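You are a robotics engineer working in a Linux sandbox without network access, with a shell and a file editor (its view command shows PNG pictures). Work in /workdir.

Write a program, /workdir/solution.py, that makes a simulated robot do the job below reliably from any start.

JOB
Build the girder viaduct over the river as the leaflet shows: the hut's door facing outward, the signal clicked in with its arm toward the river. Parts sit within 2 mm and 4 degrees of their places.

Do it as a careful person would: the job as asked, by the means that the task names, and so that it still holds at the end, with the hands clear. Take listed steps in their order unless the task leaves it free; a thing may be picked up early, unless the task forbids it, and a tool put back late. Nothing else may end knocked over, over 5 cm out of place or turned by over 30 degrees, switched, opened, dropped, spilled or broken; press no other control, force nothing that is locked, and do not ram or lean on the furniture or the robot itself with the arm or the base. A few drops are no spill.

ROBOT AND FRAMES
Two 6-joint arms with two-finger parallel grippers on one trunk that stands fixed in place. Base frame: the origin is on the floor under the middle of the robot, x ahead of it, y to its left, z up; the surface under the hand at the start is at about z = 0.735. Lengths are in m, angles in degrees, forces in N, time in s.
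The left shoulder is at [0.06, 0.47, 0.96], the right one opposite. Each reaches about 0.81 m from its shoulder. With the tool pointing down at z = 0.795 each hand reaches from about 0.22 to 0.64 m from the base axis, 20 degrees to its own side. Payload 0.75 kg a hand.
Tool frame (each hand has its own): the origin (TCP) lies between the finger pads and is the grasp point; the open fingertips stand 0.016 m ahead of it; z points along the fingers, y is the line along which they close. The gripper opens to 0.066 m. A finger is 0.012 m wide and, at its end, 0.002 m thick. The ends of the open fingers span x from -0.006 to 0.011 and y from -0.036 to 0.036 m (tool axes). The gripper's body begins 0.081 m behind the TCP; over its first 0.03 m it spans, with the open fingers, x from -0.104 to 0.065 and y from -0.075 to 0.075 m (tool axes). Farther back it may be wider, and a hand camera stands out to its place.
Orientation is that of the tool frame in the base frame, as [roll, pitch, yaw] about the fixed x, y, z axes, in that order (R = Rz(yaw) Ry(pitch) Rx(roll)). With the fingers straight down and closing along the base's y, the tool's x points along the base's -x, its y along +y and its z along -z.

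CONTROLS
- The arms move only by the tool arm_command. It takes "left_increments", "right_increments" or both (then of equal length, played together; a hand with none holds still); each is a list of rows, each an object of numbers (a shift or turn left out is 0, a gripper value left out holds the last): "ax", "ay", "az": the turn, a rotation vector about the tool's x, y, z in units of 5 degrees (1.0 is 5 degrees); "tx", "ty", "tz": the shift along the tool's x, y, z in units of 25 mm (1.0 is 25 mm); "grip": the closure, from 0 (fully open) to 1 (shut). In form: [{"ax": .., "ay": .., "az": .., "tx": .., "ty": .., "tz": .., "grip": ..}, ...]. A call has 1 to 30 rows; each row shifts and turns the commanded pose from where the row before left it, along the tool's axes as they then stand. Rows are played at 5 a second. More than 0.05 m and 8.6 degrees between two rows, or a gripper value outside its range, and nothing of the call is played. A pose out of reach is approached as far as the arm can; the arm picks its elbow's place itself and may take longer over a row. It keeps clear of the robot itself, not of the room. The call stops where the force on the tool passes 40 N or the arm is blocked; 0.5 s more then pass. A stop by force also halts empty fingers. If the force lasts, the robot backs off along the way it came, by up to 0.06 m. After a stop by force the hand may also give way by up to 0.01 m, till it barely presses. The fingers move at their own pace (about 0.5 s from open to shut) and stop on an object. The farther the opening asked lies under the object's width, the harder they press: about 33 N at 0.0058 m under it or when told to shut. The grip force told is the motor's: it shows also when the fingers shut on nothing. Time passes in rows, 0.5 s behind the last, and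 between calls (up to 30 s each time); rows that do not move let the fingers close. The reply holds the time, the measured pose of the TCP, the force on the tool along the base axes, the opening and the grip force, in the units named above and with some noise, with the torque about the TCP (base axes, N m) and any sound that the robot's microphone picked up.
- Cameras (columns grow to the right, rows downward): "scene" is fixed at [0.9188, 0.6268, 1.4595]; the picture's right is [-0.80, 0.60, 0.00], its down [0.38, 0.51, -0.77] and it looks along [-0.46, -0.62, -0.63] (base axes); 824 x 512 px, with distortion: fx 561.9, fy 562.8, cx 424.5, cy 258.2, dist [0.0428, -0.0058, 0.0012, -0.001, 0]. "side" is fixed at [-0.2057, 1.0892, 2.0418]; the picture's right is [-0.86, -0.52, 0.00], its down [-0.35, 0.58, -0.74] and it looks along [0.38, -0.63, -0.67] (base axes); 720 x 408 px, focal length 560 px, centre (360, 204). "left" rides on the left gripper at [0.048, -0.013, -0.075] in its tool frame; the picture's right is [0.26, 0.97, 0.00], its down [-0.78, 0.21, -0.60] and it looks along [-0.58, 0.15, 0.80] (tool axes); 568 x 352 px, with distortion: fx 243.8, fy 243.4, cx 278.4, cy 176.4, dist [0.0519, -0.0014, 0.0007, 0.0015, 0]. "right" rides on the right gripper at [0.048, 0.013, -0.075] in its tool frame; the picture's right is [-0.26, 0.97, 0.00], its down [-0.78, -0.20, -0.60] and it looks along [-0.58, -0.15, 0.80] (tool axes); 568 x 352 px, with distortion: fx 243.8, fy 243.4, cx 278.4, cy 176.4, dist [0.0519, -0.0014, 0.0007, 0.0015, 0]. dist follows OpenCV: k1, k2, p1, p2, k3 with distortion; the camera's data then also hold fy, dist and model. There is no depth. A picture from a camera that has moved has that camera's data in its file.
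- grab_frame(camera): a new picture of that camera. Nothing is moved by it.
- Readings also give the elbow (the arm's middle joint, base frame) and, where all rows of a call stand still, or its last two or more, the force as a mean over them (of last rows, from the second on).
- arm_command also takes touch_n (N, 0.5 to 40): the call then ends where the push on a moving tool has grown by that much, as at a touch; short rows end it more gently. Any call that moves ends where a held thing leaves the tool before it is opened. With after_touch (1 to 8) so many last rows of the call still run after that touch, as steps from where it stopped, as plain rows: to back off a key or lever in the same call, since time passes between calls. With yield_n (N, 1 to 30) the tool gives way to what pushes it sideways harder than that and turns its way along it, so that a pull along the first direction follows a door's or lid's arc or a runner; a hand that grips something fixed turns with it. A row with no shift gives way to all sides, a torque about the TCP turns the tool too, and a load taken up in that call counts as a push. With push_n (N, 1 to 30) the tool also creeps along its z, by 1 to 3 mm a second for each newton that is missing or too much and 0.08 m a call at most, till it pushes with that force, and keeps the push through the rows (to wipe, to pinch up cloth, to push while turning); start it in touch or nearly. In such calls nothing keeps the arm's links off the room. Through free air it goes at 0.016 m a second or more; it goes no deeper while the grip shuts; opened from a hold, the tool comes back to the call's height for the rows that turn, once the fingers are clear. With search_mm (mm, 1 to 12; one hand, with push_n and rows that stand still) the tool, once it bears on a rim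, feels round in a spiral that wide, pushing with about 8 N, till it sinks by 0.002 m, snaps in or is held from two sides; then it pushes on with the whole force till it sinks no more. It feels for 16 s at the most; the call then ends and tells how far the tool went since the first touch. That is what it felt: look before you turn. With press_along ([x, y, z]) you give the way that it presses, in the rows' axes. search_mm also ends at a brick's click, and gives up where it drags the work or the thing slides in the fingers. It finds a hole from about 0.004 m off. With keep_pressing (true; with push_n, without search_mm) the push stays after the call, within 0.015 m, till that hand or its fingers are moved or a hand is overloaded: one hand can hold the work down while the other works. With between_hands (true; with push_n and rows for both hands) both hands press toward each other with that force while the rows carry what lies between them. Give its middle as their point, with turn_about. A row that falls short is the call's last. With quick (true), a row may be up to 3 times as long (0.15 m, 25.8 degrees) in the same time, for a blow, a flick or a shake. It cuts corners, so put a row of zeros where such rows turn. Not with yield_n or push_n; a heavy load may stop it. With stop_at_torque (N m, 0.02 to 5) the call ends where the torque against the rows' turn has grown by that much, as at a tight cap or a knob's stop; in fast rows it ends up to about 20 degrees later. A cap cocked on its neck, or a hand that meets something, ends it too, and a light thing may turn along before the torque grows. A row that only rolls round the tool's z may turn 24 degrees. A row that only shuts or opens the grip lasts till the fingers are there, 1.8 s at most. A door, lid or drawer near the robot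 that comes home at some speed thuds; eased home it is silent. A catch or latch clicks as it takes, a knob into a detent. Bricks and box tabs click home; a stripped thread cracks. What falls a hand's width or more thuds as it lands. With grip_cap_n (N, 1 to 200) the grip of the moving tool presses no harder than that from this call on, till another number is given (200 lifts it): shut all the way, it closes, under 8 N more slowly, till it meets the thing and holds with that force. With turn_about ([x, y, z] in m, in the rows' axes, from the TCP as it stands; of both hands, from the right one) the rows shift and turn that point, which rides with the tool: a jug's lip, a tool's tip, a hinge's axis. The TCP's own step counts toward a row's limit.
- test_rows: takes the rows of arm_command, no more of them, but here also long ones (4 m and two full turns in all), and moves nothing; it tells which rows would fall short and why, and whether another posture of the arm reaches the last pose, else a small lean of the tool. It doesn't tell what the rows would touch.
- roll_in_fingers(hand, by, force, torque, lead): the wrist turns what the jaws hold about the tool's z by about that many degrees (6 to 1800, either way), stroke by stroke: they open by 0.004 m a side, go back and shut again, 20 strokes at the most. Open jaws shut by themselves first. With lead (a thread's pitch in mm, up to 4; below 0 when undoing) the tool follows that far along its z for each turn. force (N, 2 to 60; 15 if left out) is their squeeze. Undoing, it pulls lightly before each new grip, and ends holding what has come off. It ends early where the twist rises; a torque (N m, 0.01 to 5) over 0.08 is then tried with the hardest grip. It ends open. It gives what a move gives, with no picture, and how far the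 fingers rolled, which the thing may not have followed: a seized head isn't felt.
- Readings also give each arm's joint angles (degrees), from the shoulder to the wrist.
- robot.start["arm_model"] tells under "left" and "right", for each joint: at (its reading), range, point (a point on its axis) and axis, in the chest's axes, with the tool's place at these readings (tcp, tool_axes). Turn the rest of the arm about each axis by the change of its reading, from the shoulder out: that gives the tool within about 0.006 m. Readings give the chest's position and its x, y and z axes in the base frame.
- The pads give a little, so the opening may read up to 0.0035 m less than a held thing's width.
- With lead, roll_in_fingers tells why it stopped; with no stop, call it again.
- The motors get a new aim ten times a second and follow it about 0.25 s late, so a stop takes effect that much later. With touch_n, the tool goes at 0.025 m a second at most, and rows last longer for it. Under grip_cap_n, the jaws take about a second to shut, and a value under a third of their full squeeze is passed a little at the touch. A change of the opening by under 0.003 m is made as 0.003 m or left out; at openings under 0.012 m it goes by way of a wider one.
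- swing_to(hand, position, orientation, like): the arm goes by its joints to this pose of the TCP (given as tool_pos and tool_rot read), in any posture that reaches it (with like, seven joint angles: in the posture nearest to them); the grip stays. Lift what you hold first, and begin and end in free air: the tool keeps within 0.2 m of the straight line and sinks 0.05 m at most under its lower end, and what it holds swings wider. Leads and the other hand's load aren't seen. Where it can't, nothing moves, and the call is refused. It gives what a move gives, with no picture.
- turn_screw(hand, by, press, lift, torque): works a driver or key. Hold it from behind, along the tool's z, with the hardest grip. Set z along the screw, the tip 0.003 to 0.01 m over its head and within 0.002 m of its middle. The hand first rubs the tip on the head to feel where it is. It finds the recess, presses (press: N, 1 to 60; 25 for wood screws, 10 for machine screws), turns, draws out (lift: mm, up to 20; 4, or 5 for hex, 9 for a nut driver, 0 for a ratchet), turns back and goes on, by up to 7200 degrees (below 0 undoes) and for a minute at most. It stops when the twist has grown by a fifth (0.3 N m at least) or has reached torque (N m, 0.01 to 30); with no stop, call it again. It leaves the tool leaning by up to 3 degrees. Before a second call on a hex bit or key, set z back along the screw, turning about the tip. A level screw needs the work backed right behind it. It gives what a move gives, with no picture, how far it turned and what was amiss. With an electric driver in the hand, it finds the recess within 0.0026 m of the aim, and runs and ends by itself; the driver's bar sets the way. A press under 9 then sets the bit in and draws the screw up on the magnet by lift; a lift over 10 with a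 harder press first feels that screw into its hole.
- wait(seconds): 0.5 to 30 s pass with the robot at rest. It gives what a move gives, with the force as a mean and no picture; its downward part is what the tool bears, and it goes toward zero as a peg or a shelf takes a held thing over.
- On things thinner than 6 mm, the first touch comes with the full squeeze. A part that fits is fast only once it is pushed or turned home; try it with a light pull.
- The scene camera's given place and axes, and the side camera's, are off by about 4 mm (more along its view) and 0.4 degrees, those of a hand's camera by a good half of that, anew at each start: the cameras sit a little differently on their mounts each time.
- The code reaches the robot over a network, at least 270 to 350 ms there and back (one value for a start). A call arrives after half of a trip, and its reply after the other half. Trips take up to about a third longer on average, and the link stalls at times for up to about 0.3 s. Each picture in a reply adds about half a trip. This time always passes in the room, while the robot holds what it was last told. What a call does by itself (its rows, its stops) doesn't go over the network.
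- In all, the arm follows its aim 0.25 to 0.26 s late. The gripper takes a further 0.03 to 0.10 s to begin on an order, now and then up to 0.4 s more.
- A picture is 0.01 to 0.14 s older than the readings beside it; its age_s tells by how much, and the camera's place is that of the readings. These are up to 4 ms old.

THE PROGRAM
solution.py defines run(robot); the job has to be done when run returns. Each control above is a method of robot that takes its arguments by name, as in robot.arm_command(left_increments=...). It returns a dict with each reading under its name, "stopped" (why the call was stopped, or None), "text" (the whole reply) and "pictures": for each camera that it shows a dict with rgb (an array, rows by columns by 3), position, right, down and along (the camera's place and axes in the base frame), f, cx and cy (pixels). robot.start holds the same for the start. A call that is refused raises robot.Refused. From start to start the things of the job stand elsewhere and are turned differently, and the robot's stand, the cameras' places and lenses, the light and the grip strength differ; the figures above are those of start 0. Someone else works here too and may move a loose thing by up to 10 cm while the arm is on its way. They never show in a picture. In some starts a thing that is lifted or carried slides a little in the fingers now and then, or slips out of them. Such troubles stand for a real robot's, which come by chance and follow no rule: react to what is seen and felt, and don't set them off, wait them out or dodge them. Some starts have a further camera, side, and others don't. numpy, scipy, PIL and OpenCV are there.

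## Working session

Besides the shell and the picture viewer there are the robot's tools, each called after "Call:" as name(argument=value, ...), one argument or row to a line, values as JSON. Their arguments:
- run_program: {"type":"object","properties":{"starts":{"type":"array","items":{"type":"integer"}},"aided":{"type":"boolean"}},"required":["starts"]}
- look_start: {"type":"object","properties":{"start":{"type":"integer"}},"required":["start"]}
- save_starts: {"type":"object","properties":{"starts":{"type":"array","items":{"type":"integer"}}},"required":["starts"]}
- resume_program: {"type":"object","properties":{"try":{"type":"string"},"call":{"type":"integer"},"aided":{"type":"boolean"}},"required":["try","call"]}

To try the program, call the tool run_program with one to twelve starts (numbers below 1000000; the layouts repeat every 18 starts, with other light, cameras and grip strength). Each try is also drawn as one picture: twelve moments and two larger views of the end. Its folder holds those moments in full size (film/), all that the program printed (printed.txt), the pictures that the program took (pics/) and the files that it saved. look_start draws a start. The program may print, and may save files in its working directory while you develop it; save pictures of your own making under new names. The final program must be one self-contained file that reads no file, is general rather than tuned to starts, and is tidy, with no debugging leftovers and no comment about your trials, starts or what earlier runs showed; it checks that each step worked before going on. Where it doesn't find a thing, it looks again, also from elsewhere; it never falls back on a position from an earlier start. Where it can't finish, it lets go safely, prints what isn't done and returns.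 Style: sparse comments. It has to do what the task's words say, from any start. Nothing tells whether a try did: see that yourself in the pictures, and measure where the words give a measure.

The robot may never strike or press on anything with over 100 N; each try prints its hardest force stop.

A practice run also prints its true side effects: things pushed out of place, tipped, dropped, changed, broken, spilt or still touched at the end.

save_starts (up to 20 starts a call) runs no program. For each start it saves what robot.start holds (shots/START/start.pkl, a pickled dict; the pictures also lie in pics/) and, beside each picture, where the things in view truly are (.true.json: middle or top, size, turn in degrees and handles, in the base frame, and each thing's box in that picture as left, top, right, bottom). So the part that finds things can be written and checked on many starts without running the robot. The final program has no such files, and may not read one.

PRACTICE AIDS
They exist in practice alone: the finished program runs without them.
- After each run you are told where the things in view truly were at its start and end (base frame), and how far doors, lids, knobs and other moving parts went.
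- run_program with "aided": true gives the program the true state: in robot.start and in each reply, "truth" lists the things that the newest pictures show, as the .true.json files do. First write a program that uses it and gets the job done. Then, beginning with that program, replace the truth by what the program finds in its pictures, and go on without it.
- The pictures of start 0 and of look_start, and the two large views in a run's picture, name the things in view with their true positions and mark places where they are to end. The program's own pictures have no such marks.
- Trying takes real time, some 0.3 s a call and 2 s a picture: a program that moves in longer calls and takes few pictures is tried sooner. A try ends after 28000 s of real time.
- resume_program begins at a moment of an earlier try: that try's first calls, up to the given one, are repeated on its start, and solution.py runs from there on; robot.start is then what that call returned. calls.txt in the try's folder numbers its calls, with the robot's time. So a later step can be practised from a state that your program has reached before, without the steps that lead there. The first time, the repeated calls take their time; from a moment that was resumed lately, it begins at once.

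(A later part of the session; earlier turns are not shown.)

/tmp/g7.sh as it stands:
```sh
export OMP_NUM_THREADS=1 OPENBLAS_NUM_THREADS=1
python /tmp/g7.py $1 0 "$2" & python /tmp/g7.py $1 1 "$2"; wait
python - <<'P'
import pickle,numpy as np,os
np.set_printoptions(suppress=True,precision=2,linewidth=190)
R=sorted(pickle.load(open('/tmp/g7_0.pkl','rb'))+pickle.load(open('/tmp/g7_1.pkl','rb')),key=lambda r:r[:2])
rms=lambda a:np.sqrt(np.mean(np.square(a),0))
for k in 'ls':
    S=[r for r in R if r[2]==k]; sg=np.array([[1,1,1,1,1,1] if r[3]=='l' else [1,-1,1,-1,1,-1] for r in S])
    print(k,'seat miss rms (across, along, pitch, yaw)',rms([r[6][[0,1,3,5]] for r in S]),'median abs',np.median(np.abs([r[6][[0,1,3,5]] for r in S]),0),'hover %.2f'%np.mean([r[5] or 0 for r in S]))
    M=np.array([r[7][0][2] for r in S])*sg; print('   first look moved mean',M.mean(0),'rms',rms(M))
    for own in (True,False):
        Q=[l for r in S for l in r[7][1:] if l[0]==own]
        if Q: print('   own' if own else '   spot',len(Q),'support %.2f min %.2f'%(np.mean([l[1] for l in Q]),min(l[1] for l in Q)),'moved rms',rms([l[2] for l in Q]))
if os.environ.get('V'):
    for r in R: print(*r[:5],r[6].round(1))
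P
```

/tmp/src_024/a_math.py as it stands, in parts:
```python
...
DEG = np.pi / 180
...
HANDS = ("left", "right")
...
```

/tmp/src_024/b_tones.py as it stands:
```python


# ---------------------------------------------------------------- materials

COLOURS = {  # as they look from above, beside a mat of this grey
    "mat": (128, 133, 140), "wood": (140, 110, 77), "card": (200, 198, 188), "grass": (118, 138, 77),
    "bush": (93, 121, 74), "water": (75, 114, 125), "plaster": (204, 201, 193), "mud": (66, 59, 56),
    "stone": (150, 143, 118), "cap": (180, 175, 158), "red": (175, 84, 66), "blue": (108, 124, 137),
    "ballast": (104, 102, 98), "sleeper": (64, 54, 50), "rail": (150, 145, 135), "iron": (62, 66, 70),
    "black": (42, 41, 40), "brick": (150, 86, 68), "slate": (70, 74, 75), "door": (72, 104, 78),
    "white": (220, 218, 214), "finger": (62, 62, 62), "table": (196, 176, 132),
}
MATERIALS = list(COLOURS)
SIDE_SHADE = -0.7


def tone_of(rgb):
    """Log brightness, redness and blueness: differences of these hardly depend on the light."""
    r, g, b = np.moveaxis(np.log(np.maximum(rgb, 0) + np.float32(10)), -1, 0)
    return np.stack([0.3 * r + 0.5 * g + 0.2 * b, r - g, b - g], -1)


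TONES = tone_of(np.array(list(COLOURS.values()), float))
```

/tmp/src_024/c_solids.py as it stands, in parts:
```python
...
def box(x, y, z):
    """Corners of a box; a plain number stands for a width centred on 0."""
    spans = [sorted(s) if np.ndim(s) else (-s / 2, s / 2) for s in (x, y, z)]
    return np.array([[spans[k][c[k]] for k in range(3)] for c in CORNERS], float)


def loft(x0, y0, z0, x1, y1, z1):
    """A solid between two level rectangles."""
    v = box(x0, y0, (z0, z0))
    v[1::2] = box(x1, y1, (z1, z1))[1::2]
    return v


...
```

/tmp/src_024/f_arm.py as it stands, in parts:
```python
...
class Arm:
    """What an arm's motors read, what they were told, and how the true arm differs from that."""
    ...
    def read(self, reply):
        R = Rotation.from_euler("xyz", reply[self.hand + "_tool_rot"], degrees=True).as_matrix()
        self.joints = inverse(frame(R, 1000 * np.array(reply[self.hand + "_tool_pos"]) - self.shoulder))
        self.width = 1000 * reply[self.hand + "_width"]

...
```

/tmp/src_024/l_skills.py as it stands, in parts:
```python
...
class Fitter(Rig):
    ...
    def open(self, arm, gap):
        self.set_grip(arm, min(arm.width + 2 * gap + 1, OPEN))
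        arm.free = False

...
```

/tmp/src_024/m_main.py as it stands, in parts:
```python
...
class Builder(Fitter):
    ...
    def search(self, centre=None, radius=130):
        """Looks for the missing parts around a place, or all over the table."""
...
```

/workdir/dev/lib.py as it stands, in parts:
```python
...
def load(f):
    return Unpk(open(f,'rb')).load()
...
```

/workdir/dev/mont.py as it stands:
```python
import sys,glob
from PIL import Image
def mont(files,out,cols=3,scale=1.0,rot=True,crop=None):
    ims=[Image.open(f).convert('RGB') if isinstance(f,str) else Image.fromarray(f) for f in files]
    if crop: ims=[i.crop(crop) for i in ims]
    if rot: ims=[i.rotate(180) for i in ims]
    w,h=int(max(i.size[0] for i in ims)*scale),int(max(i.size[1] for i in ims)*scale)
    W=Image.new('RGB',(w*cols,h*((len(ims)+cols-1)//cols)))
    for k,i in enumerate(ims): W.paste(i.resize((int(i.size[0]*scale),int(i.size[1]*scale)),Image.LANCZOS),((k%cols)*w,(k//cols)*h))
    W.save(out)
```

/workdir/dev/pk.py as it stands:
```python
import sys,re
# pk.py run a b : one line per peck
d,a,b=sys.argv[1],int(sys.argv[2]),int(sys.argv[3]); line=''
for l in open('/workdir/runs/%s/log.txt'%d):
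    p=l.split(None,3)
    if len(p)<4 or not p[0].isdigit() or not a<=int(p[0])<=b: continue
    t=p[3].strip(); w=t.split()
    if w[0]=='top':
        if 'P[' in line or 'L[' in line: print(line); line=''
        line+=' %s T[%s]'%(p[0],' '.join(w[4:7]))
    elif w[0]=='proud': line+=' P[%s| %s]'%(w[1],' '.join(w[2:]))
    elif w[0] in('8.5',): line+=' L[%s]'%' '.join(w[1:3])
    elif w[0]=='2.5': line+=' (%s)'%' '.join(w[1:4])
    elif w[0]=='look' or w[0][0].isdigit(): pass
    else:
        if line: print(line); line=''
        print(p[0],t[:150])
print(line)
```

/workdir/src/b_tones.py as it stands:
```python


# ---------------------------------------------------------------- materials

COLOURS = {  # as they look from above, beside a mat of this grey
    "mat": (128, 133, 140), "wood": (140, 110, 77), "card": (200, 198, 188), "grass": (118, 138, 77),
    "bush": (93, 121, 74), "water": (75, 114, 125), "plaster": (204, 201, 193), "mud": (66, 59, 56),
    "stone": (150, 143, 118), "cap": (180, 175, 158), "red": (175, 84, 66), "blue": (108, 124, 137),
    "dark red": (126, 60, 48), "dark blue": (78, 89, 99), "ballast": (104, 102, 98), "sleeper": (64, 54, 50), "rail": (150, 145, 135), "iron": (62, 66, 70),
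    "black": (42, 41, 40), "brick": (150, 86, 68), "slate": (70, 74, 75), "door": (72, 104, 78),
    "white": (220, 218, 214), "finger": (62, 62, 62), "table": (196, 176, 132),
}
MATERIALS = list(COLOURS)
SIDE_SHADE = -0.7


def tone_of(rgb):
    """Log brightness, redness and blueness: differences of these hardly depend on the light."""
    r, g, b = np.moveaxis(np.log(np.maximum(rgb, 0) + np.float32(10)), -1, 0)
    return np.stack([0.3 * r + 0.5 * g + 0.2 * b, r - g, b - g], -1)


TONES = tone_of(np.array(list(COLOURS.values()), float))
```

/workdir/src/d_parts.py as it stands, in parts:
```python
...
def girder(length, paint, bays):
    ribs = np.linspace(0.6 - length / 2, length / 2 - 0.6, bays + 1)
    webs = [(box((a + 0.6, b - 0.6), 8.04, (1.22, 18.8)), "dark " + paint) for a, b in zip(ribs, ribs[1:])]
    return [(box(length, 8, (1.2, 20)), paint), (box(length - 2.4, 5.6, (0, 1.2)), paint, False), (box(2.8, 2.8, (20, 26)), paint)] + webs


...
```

View /tmp/v.png

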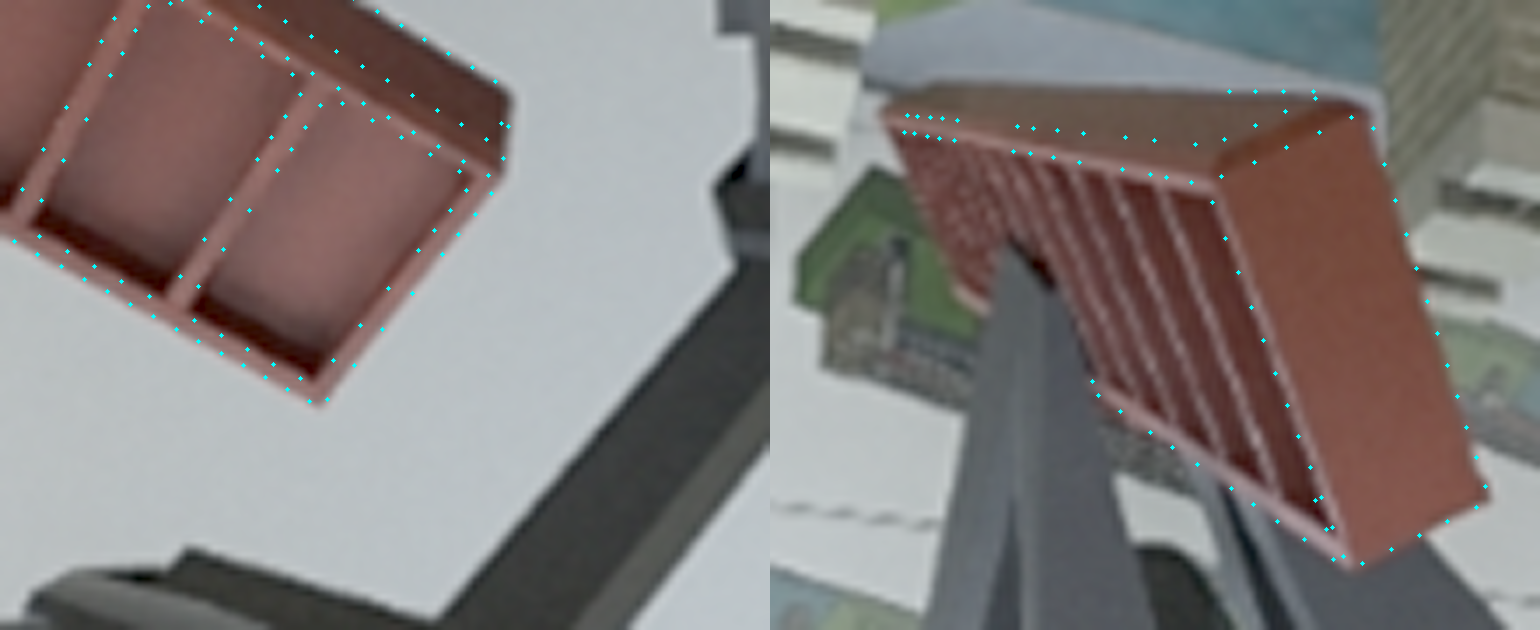

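```bash
cd /workdir; python - <<'E'
import sys; sys.path.insert(0,"dev"); from ed import sub
sub("d_parts.py",'''    webs = [(box((a + 0.6, b - 0.6), 8.04, (1.22, 18.8)), "dark " + paint) for a, b in zip(ribs, ribs[1:])]
    return [(box(length, 8, (1.2, 20)), paint), (box(length - 2.4, 5.6, (0, 1.2)), paint, False), (box(2.8, 2.8, (20, 26)), paint)] + webs
''','''    webs = [(box((a + 0.6, b - 0.6), 7.64, (2.2, 18.8)), "dark " + paint) for a, b in zip(ribs, ribs[1:])]
    return webs + [(solid, paint) for solid in (
        loft(length - 2.2, 5.8, 0, length, 8, 1.2), box(length, 8, (1.2, 2.2)), box(length, 7.6, (2.2, 18.8)),
        box(length, 8, (18.8, 20)), box(2.8, 2.8, (20, 26)))]
''')
E
rm -rf /tmp/src_v1; cp -r src /tmp/src_v1; sed -i 's/    return webs + \[(solid, paint)/    return [(solid, paint)/' /tmp/src_v1/d_parts.py
bash /tmp/g7.sh /tmp/src_v1; bash /tmp/g7.sh /workdir/src
```

```text
l seat miss rms (across, along, pitch, yaw) [0.57 1.28 0.72 0.26] median abs [0.51 0.76 0.58 0.22] hover 0.74
   first look moved mean [ 0.52  0.02 -0.33 -0.47  0.43 -0.14] rms [0.79 0.29 0.46 1.   0.84 0.44]
   own 81 support 0.71 min 0.63 moved rms [0.59 0.18 0.53 0.44 1.25 0.41]
   spot 17 support 0.68 min 0.55 moved rms [0.82 0.25 1.33 0.9  1.61 0.82]
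s seat miss rms (across, along, pitch, yaw) [0.53 1.33 1.8  0.37] median abs [0.45 0.78 1.19 0.23] hover 0.77
   first look moved mean [ 0.1   0.09 -0.09 -0.59  0.18 -0.11] rms [0.78 0.27 0.48 0.98 0.99 0.3 ]
   own 178 support 0.74 min 0.62 moved rms [0.4  0.13 0.38 0.33 1.26 0.28]
   spot 45 support 0.70 min 0.62 moved rms [0.23 0.2  0.32 0.45 0.37 0.34]
l seat miss rms (across, along, pitch, yaw) [0.73 1.04 1.14 0.35] median abs [0.49 0.81 0.4  0.21] hover 0.76
   first look moved mean [ 0.64  0.04 -0.31 -0.49  0.62 -0.23] rms [0.86 0.34 0.39 1.12 0.92 0.41]
   own 81 support 0.71 min 0.63 moved rms [0.63 0.22 0.69 0.43 1.23 0.44]
   spot 17 support 0.58 min 0.45 moved rms [1.78 0.42 1.98 0.92 2.06 1.06]
s seat miss rms (across, along, pitch, yaw) [0.58 1.26 1.33 0.35] median abs [0.44 0.8  0.77 0.18] hover 0.77
   first look moved mean [ 0.13  0.08 -0.1  -0.54  0.11 -0.09] rms [0.8  0.28 0.47 0.97 0.83 0.29]
   own 178 support 0.74 min 0.62 moved rms [0.52 0.22 0.35 0.69 1.21 0.46]
   spot 45 support 0.68 min 0.63 moved rms [0.53 0.47 0.38 1.53 0.55 0.97]
```

```bash
cd /workdir; diff -r /tmp/src_024 src; ls /tmp/g7* /tmp/gird.pkl; ls runs | tail -3
```

```text
diff -r /tmp/src_024/b_tones.py src/b_tones.py
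9c9
<     "ballast": (104, 102, 98), "sleeper": (64, 54, 50), "rail": (150, 145, 135), "iron": (62, 66, 70),
---
>     "dark red": (126, 60, 48), "dark blue": (78, 89, 99), "ballast": (104, 102, 98), "sleeper": (64, 54, 50), "rail": (150, 145, 135), "iron": (62, 66, 70),
diff -r /tmp/src_024/d_parts.py src/d_parts.py
80,81c80,85
< def girder(length, paint):
<     return [(box(length, 8, (0, 20)), paint), (box(2.8, 2.8, (20, 26)), paint)]
---
> def girder(length, paint, bays):
>     ribs = np.linspace(0.6 - length / 2, length / 2 - 0.6, bays + 1)
>     webs = [(box((a + 0.6, b - 0.6), 7.64, (2.2, 18.8)), "dark " + paint) for a, b in zip(ribs, ribs[1:])]
>     return webs + [(solid, paint) for solid in (
>         loft(length - 2.2, 5.8, 0, length, 8, 1.2), box(length, 8, (1.2, 2.2)), box(length, 7.6, (2.2, 18.8)),
>         box(length, 8, (18.8, 20)), box(2.8, 2.8, (20, 26)))]
135c139
<     "long girder": girder(122, "red"), "short girder": girder(87, "blue"), "long deck": deck(123, 14),
---
>     "long girder": girder(122, "red", 12), "short girder": girder(87, "blue", 9), "long deck": deck(123, 14),
diff -r /tmp/src_024/e_view.py src/e_view.py
96,97c96,99
<         crease = (face[1] != face[2])
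<         ok = clear & crease
---
>         planes = np.c_[stage.normals.reshape(-1, 3), stage.offsets.ravel() / 40][face[1:3]]
>         flush = known[1] & known[2] & (np.abs(planes[0] - planes[1]).max(1) < 0.02)
>         faint = (tones[1] == tones[2]).all(1) | (40 * np.abs(planes[0, :, 3]) < 0.3 * depth[k])
>         ok = clear & (face[1] != face[2]) & ~(flush & faint)
/tmp/g7.py
/tmp/g7.sh
/tmp/g7_0.pkl
/tmp/g7_1.pkl
/tmp/gird.pkl
024_start34
024_start35
025_start31
```

```bash
cd /workdir; cp /tmp/src_024/b_tones.py /tmp/src_024/e_view.py /tmp/src_024/d_parts.py src/; python - <<'E'
import sys; sys.path.insert(0,"dev"); from ed import sub
sub("d_parts.py",'''    return [(box(length, 8, (0, 20)), paint), (box(2.8, 2.8, (20, 26)), paint)]
''','''    return [(solid, paint) for solid in (
        loft(length - 2.2, 5.8, 0, length, 8, 1.2), box(length, 8, (1.2, 2.2)), box(length, 7.6, (2.2, 18.8)),
        box(length, 8, (18.8, 20)), box(2.8, 2.8, (20, 26)))]
''')
E
T='
_at=World.attach
def at(s,body,arm,G):
    _at(s,body,arm,G); C=carry(body.local[:3,3]-PINCH); s.P[body.slot,body.slot]=C@spread((A1,.4,A1),(1.5,A2,.7))@C.T
World.attach=at
'
echo tight; bash /tmp/g7.sh /workdir/src "$T
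A1,A2=.4,.5; L1=(.1,.3); L2=(.1,.3); L3=(.3,1)"; echo tight+hover;  bash /tmp/g7.sh /workdir/src "$T
A1,A2=.4,.5; L0=(.2,.3); L1=(.1,.3); L2=(.1,.3); L3=(.3,1)"
```

```text
tight
l seat miss rms (across, along, pitch, yaw) [0.6  1.3  1.58 0.43] median abs [0.45 0.68 0.36 0.22] hover 0.74
   first look moved mean [ 0.21  0.05 -0.02 -0.39  0.19 -0.14] rms [0.41 0.3  0.2  0.94 0.35 0.35]
   own 81 support 0.70 min 0.62 moved rms [0.57 0.13 0.65 0.33 0.82 0.36]
   spot 17 support 0.64 min 0.51 moved rms [2.01 0.25 1.78 0.68 1.25 1.02]
s seat miss rms (across, along, pitch, yaw) [0.63 1.15 1.28 0.34] median abs [0.53 0.89 0.81 0.2 ] hover 0.77
   first look moved mean [ 0.01  0.12 -0.04 -0.62  0.14 -0.08] rms [0.51 0.28 0.23 1.   0.36 0.24]
   own 178 support 0.74 min 0.62 moved rms [0.3  0.17 0.22 0.46 0.6  0.25]
   spot 45 support 0.69 min 0.63 moved rms [0.2  0.34 0.41 0.99 0.97 0.69]
tight+hover
l seat miss rms (across, along, pitch, yaw) [0.57 1.09 1.51 0.37] median abs [0.51 0.69 0.31 0.27] hover 0.75
   first look moved mean [ 0.19  0.05 -0.04 -0.31  0.26 -0.16] rms [0.34 0.29 0.3  0.87 0.36 0.33]
   own 81 support 0.70 min 0.60 moved rms [0.51 0.17 0.56 0.35 0.85 0.34]
   spot 17 support 0.64 min 0.51 moved rms [1.38 0.27 1.11 1.03 1.14 0.79]
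s seat miss rms (across, along, pitch, yaw) [0.65 1.09 1.26 0.33] median abs [0.54 0.82 0.74 0.2 ] hover 0.76
   first look moved mean [ 0.03  0.13 -0.18 -0.59  0.18 -0.09] rms [0.46 0.3  0.32 1.   0.46 0.23]
   own 178 support 0.74 min 0.61 moved rms [0.36 0.16 0.18 0.53 0.83 0.15]
   spot 45 support 0.69 min 0.63 moved rms [0.18 0.32 0.22 1.01 0.55 0.19]
```

```bash
cd /workdir; cat > /tmp/e1.py <<'E'
exec(open('/workdir/dev/lib.py').read())
rows=[]
for d in sorted(glob.glob(D+'runs/024_*')):
    st,T=pickle.load(open(d+'/tape.pkl','rb'))[:2]; arms={h:Arm(h,st) for h in HANDS}
    L=[l.split(None,3) for l in open(d+'/log.txt')]; L=[(int(p[0]),p[3].strip()) for p in L if len(p)==4 and p[0].isdigit()]
    for j,(c,t) in enumerate(L):
        if t.startswith('IN ') or 'does not go in' in t or ('out of reach' in t and t.startswith('TROUBLE')):
            plan=[x for _,x in L[:j] if x.startswith('PLAN')][-1]; import re
            hand={'l':'left','r':'right'}[re.findall(r' (\w) w\d',plan)[-1]]; low=[cc for cc,x in L[:j] if x.startswith(('8.5','2.5','6 '))][-1]
            r=T[low-1][2]; arms[hand].read(r); q=arms[hand].joints/DEG
            n=int(t.split('after')[1].split()[0]) if t.startswith('IN') else 22
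            rows.append((q[2],n,d[-2:],c,re.search(r'\] ([a-z ]+?) +[lr] w',plan).group(1),q.round().astype(int),re.search(r'lean \d+ tilt \d+',plan).group(0)))
rows.sort(key=lambda r:r[0])
for lo,hi in ((0,35),(35,42),(42,50),(50,60),(60,80),(80,110),(110,160)):
    n=[r[1] for r in rows if lo<=r[0]<hi]; print(lo,hi,len(n),sorted(n))
for r in rows:
    if r[1]>=5 or r[0]<42: print(*r[1:])
E
python /tmp/e1.py
```

```text
0 35 6 [1, 1, 1, 1, 3, 22]
35 42 24 [1, 1, 1, 1, 1, 1, 1, 1, 1, 2, 2, 3, 3, 4, 4, 4, 4, 5, 6, 8, 13, 17, 22, 22]
42 50 28 [1, 1, 1, 1, 1, 1, 1, 1, 1, 1, 1, 1, 1, 1, 1, 1, 1, 2, 2, 2, 2, 2, 3, 3, 5, 5, 5, 6]
50 60 33 [1, 1, 1, 1, 1, 1, 1, 1, 1, 1, 1, 1, 1, 1, 1, 1, 1, 1, 1, 1, 1, 1, 2, 2, 2, 2, 2, 2, 3, 4, 4, 4, 5]
60 80 32 [1, 1, 1, 1, 1, 1, 1, 1, 1, 1, 1, 1, 1, 1, 1, 1, 1, 1, 1, 1, 2, 2, 2, 2, 2, 2, 3, 4, 5, 22, 22, 22]
80 110 24 [1, 1, 1, 1, 1, 1, 1, 1, 1, 1, 1, 1, 1, 1, 1, 1, 1, 1, 1, 1, 2, 2, 3, 4]
110 160 3 [1, 4, 5]
1 35 212 abutment [ 28  64  26  23  90 118] lean 6 tilt 20
22 32 835 short girder [ -34   62   30  -16   79 -119] lean 4 tilt 17
1 29 844 long girder [-19  63  32 -31  75  72] lean 0 tilt 31
1 18 571 short girder [-30  63  34 -24  59  79] lean 16 tilt 33
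3 29 1058 short girder [-31  63  34 -23  55  67] lean 16 tilt 33
1 35 751 short girder [ 34  60  34  18  76 121] lean 0 tilt 21
6 18 406 long girder [ 28  61  35  31  66 115] lean 8 tilt 29
4 26 310 long girder [ 45  59  35   2  86 141] lean 0 tilt 10
4 33 284 long girder [ 37  59  36  15  77 122] lean 0 tilt 19
1 18 1985 hut [-36  62  36   3  75 -31] lean 3 tilt 10
4 29 1487 short deck [-26  62  36 -39  63  73] lean 3 tilt 40
2 18 732 long deck [ 20  64  36  57  67 -81] lean 0 tilt 50
3 35 894 short deck [ 31  59  37  29  70 -65] lean 0 tilt 30
1 35 354 long girder [-28  62  37 -42  67  75] lean 0 tilt 40
3 28 595 long deck [-35  61  37 -36  58  68] lean 0 tilt 40
13 35 713 short girder [ 28  62  37  41  67 -73] lean 0 tilt 40
8 29 1211 short girder [-31  60  38 -24  61  64] lean 8 tilt 29
1 33 580 short deck [ 41  61  38  34  59 -65] lean 0 tilt 40
2 29 881 long girder [ -25   59   38  -18   75 -115] lean 0 tilt 19
22 18 1144 short deck [-24  62  39 -52  63  94] lean 6 tilt 50
1 28 251 long girder [ 32  61  39  39  57 -74] lean 4 tilt 40
1 35 114 low pier [-35  63  39 -39  55  73] lean 6 tilt 41
4 28 322 long girder [ -36   59   40  -23   63 -117] lean 0 tilt 26
5 32 903 short girder [ -35   58   40  -16   72 -117] lean 4 tilt 20
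22 18 1560 short deck [-24  62  40 -53  62  96] lean 6 tilt 51
17 18 1800 short deck [-24  62  40 -53  62  97] lean 6 tilt 51
1 18 322 long girder [ 29  60  40  29  53 -70] lean 16 tilt 34
1 26 609 short deck [ 48  58  40  20  62 -44] lean 0 tilt 29
1 18 295 abutment [ 19  57  41  17  79 -69] lean 6 tilt 10
1 18 602 short girder [-31  59  42 -24  59  77] lean 12 tilt 32
5 18 142 tall pier [ 50  67  42 -60  45  98] lean 6 tilt 60
5 29 1630 signal [-54  65  42  49  51 -83] lean 0 tilt 49
5 32 1104 short deck [-31  56  48 -39  60  79] lean 0 tilt 40
6 32 408 long girder [ -29   51   50  -11   78 -113] lean 0 tilt 9
5 35 312 long girder [ -37   50   57  -10   45 -118] lean 16 tilt 18
22 29 510 abutment [  4  58  62 -65  78 113] lean 0 tilt 61
22 29 690 abutment [  4  57  64 -66  76 113] lean 0 tilt 61
22 29 329 abutment [  4  57  64 -65  77 113] lean 0 tilt 61
5 33 365 long girder [ 33  43  70  26  59 -73] lean 0 tilt 28
5 32 1177 hut [-24  25 112  37  20 -54] lean 0 tilt 19
```

```bash
cd /workdir; python dev/pk.py 024_start29 140 720 | cut -c1-170 | awk 'NR<=22 || /TROUBLE|PLAN|IN /' | head -50
```

```text
141 shut 51.4 52.0 [ 1.2 -0.5 -0.7] 49.0
147 PLAN [2] abutment  l w51 c[-8, 0, 31] > lean 0 tilt 61 lee 10 gap 7 cost 3.1
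 152 T[0.1 -0.1 -0.1] L[-0.4 0.2] (1.1 -0.4 8.3)
 160 T[-0.1 0.1 0.1] L[-0.1 0.7] (1.2 1.3 8.5)
 168 T[-0.0 0.1 0.0] L[-0.8 -0.3] (1.6 0.5 7.9)
 177 T[0.0 -1.3 0.2] 178 T[0.1 0.1 -0.2] L[0.6 -0.2] (2.2 1.2 7.9)
 186 T[0.2 -0.2 0.2] L[0.9 1.0] (1.6 -0.3 8.3)
 194 T[-0.3 -0.3 -0.2] L[0.2 0.4] (1.4 0.7 8.3)
 202 T[0.3 0.0 0.1] L[-0.8 0.4] (2.5 0.6 7.9)
 210 T[0.3 0.3 0.4] L[-0.3 -0.3] (1.0 0.2 8.0)
 218 T[0.2 -0.1 -0.3] L[-0.3 0.2] (1.8 0.4 8.1)
 226 T[0.1 0.2 0.1] L[-0.4 0.1] (1.4 -0.6 8.3)
 234 T[0.2 0.0 -0.1] L[-0.6 -0.2] (1.6 0.2 7.9)
 242 T[0.3 0.2 0.4] L[0.3 -0.0] (1.2 -0.0 7.7)
 250 T[0.3 0.2 -0.2] L[0.1 0.1] (0.9 -1.0 8.2)
 258 T[0.2 0.1 -0.4] L[0.0 0.8] (2.2 -1.0 8.6)
 266 T[0.0 -0.3 0.6] L[0.5 0.9] (2.1 -0.5 8.5)
 274 T[0.2 -0.1 -0.3] L[0.3 -0.3] (2.4 0.5 8.2)
 282 T[-0.2 0.0 0.8] 283 T[0.2 0.6 0.2] L[-0.3 0.7] (2.2 -0.4 8.2)
 291 T[0.1 -0.2 0.6] L[-0.9 0.4] (1.6 0.5 8.2)
 299 T[0.3 0.4 0.2] L[0.4 0.2] (1.1 0.4 8.1)
 307 T[0.1 -0.1 0.3] L[0.5 0.9] (1.6 0.7 8.3)
329 TROUBLE the abutment does not go in
329 PLAN [2] abutment  l w51 c[-8, 0, 31] > lean 0 tilt 61 lee 11 gap 7 cost 10.0
510 TROUBLE the abutment does not go in
510 PLAN [2] abutment  l w51 c[-8, 0, 31] > lean 0 tilt 61 lee 11 gap 7 cost 17.1
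690 TROUBLE the abutment does not go in
690 PLAN [2] abutment aside l w51 c[-8, 0, 31] > lean 0 tilt 29 lee 6 gap 7 cost 23.1
700 PLAN [2] abutment  l w52 c[-6, 0, 56] > lean 0 tilt 60 lee 14 gap 7 cost 6.0
712 PLAN [2] abutment  l w51 c[-3, 0, 56] > lean 0 tilt 60 lee 14 gap 7 cost 2.7
```

```bash
cd /workdir && ls && wc -l src/*.py
```

```text
dev
exp
pics
runs
shots
solution.py
src
start0
    91 src/a_math.py
    23 src/b_tones.py
   145 src/c_solids.py
   191 src/d_parts.py
   194 src/e_view.py
   102 src/f_arm.py
   277 src/g_world.py
    81 src/h_space.py
   236 src/i_rig.py
   298 src/j_find.py
   202 src/k_plan.py
   321 src/l_skills.py
   269 src/m_main.py
  2430 total
```

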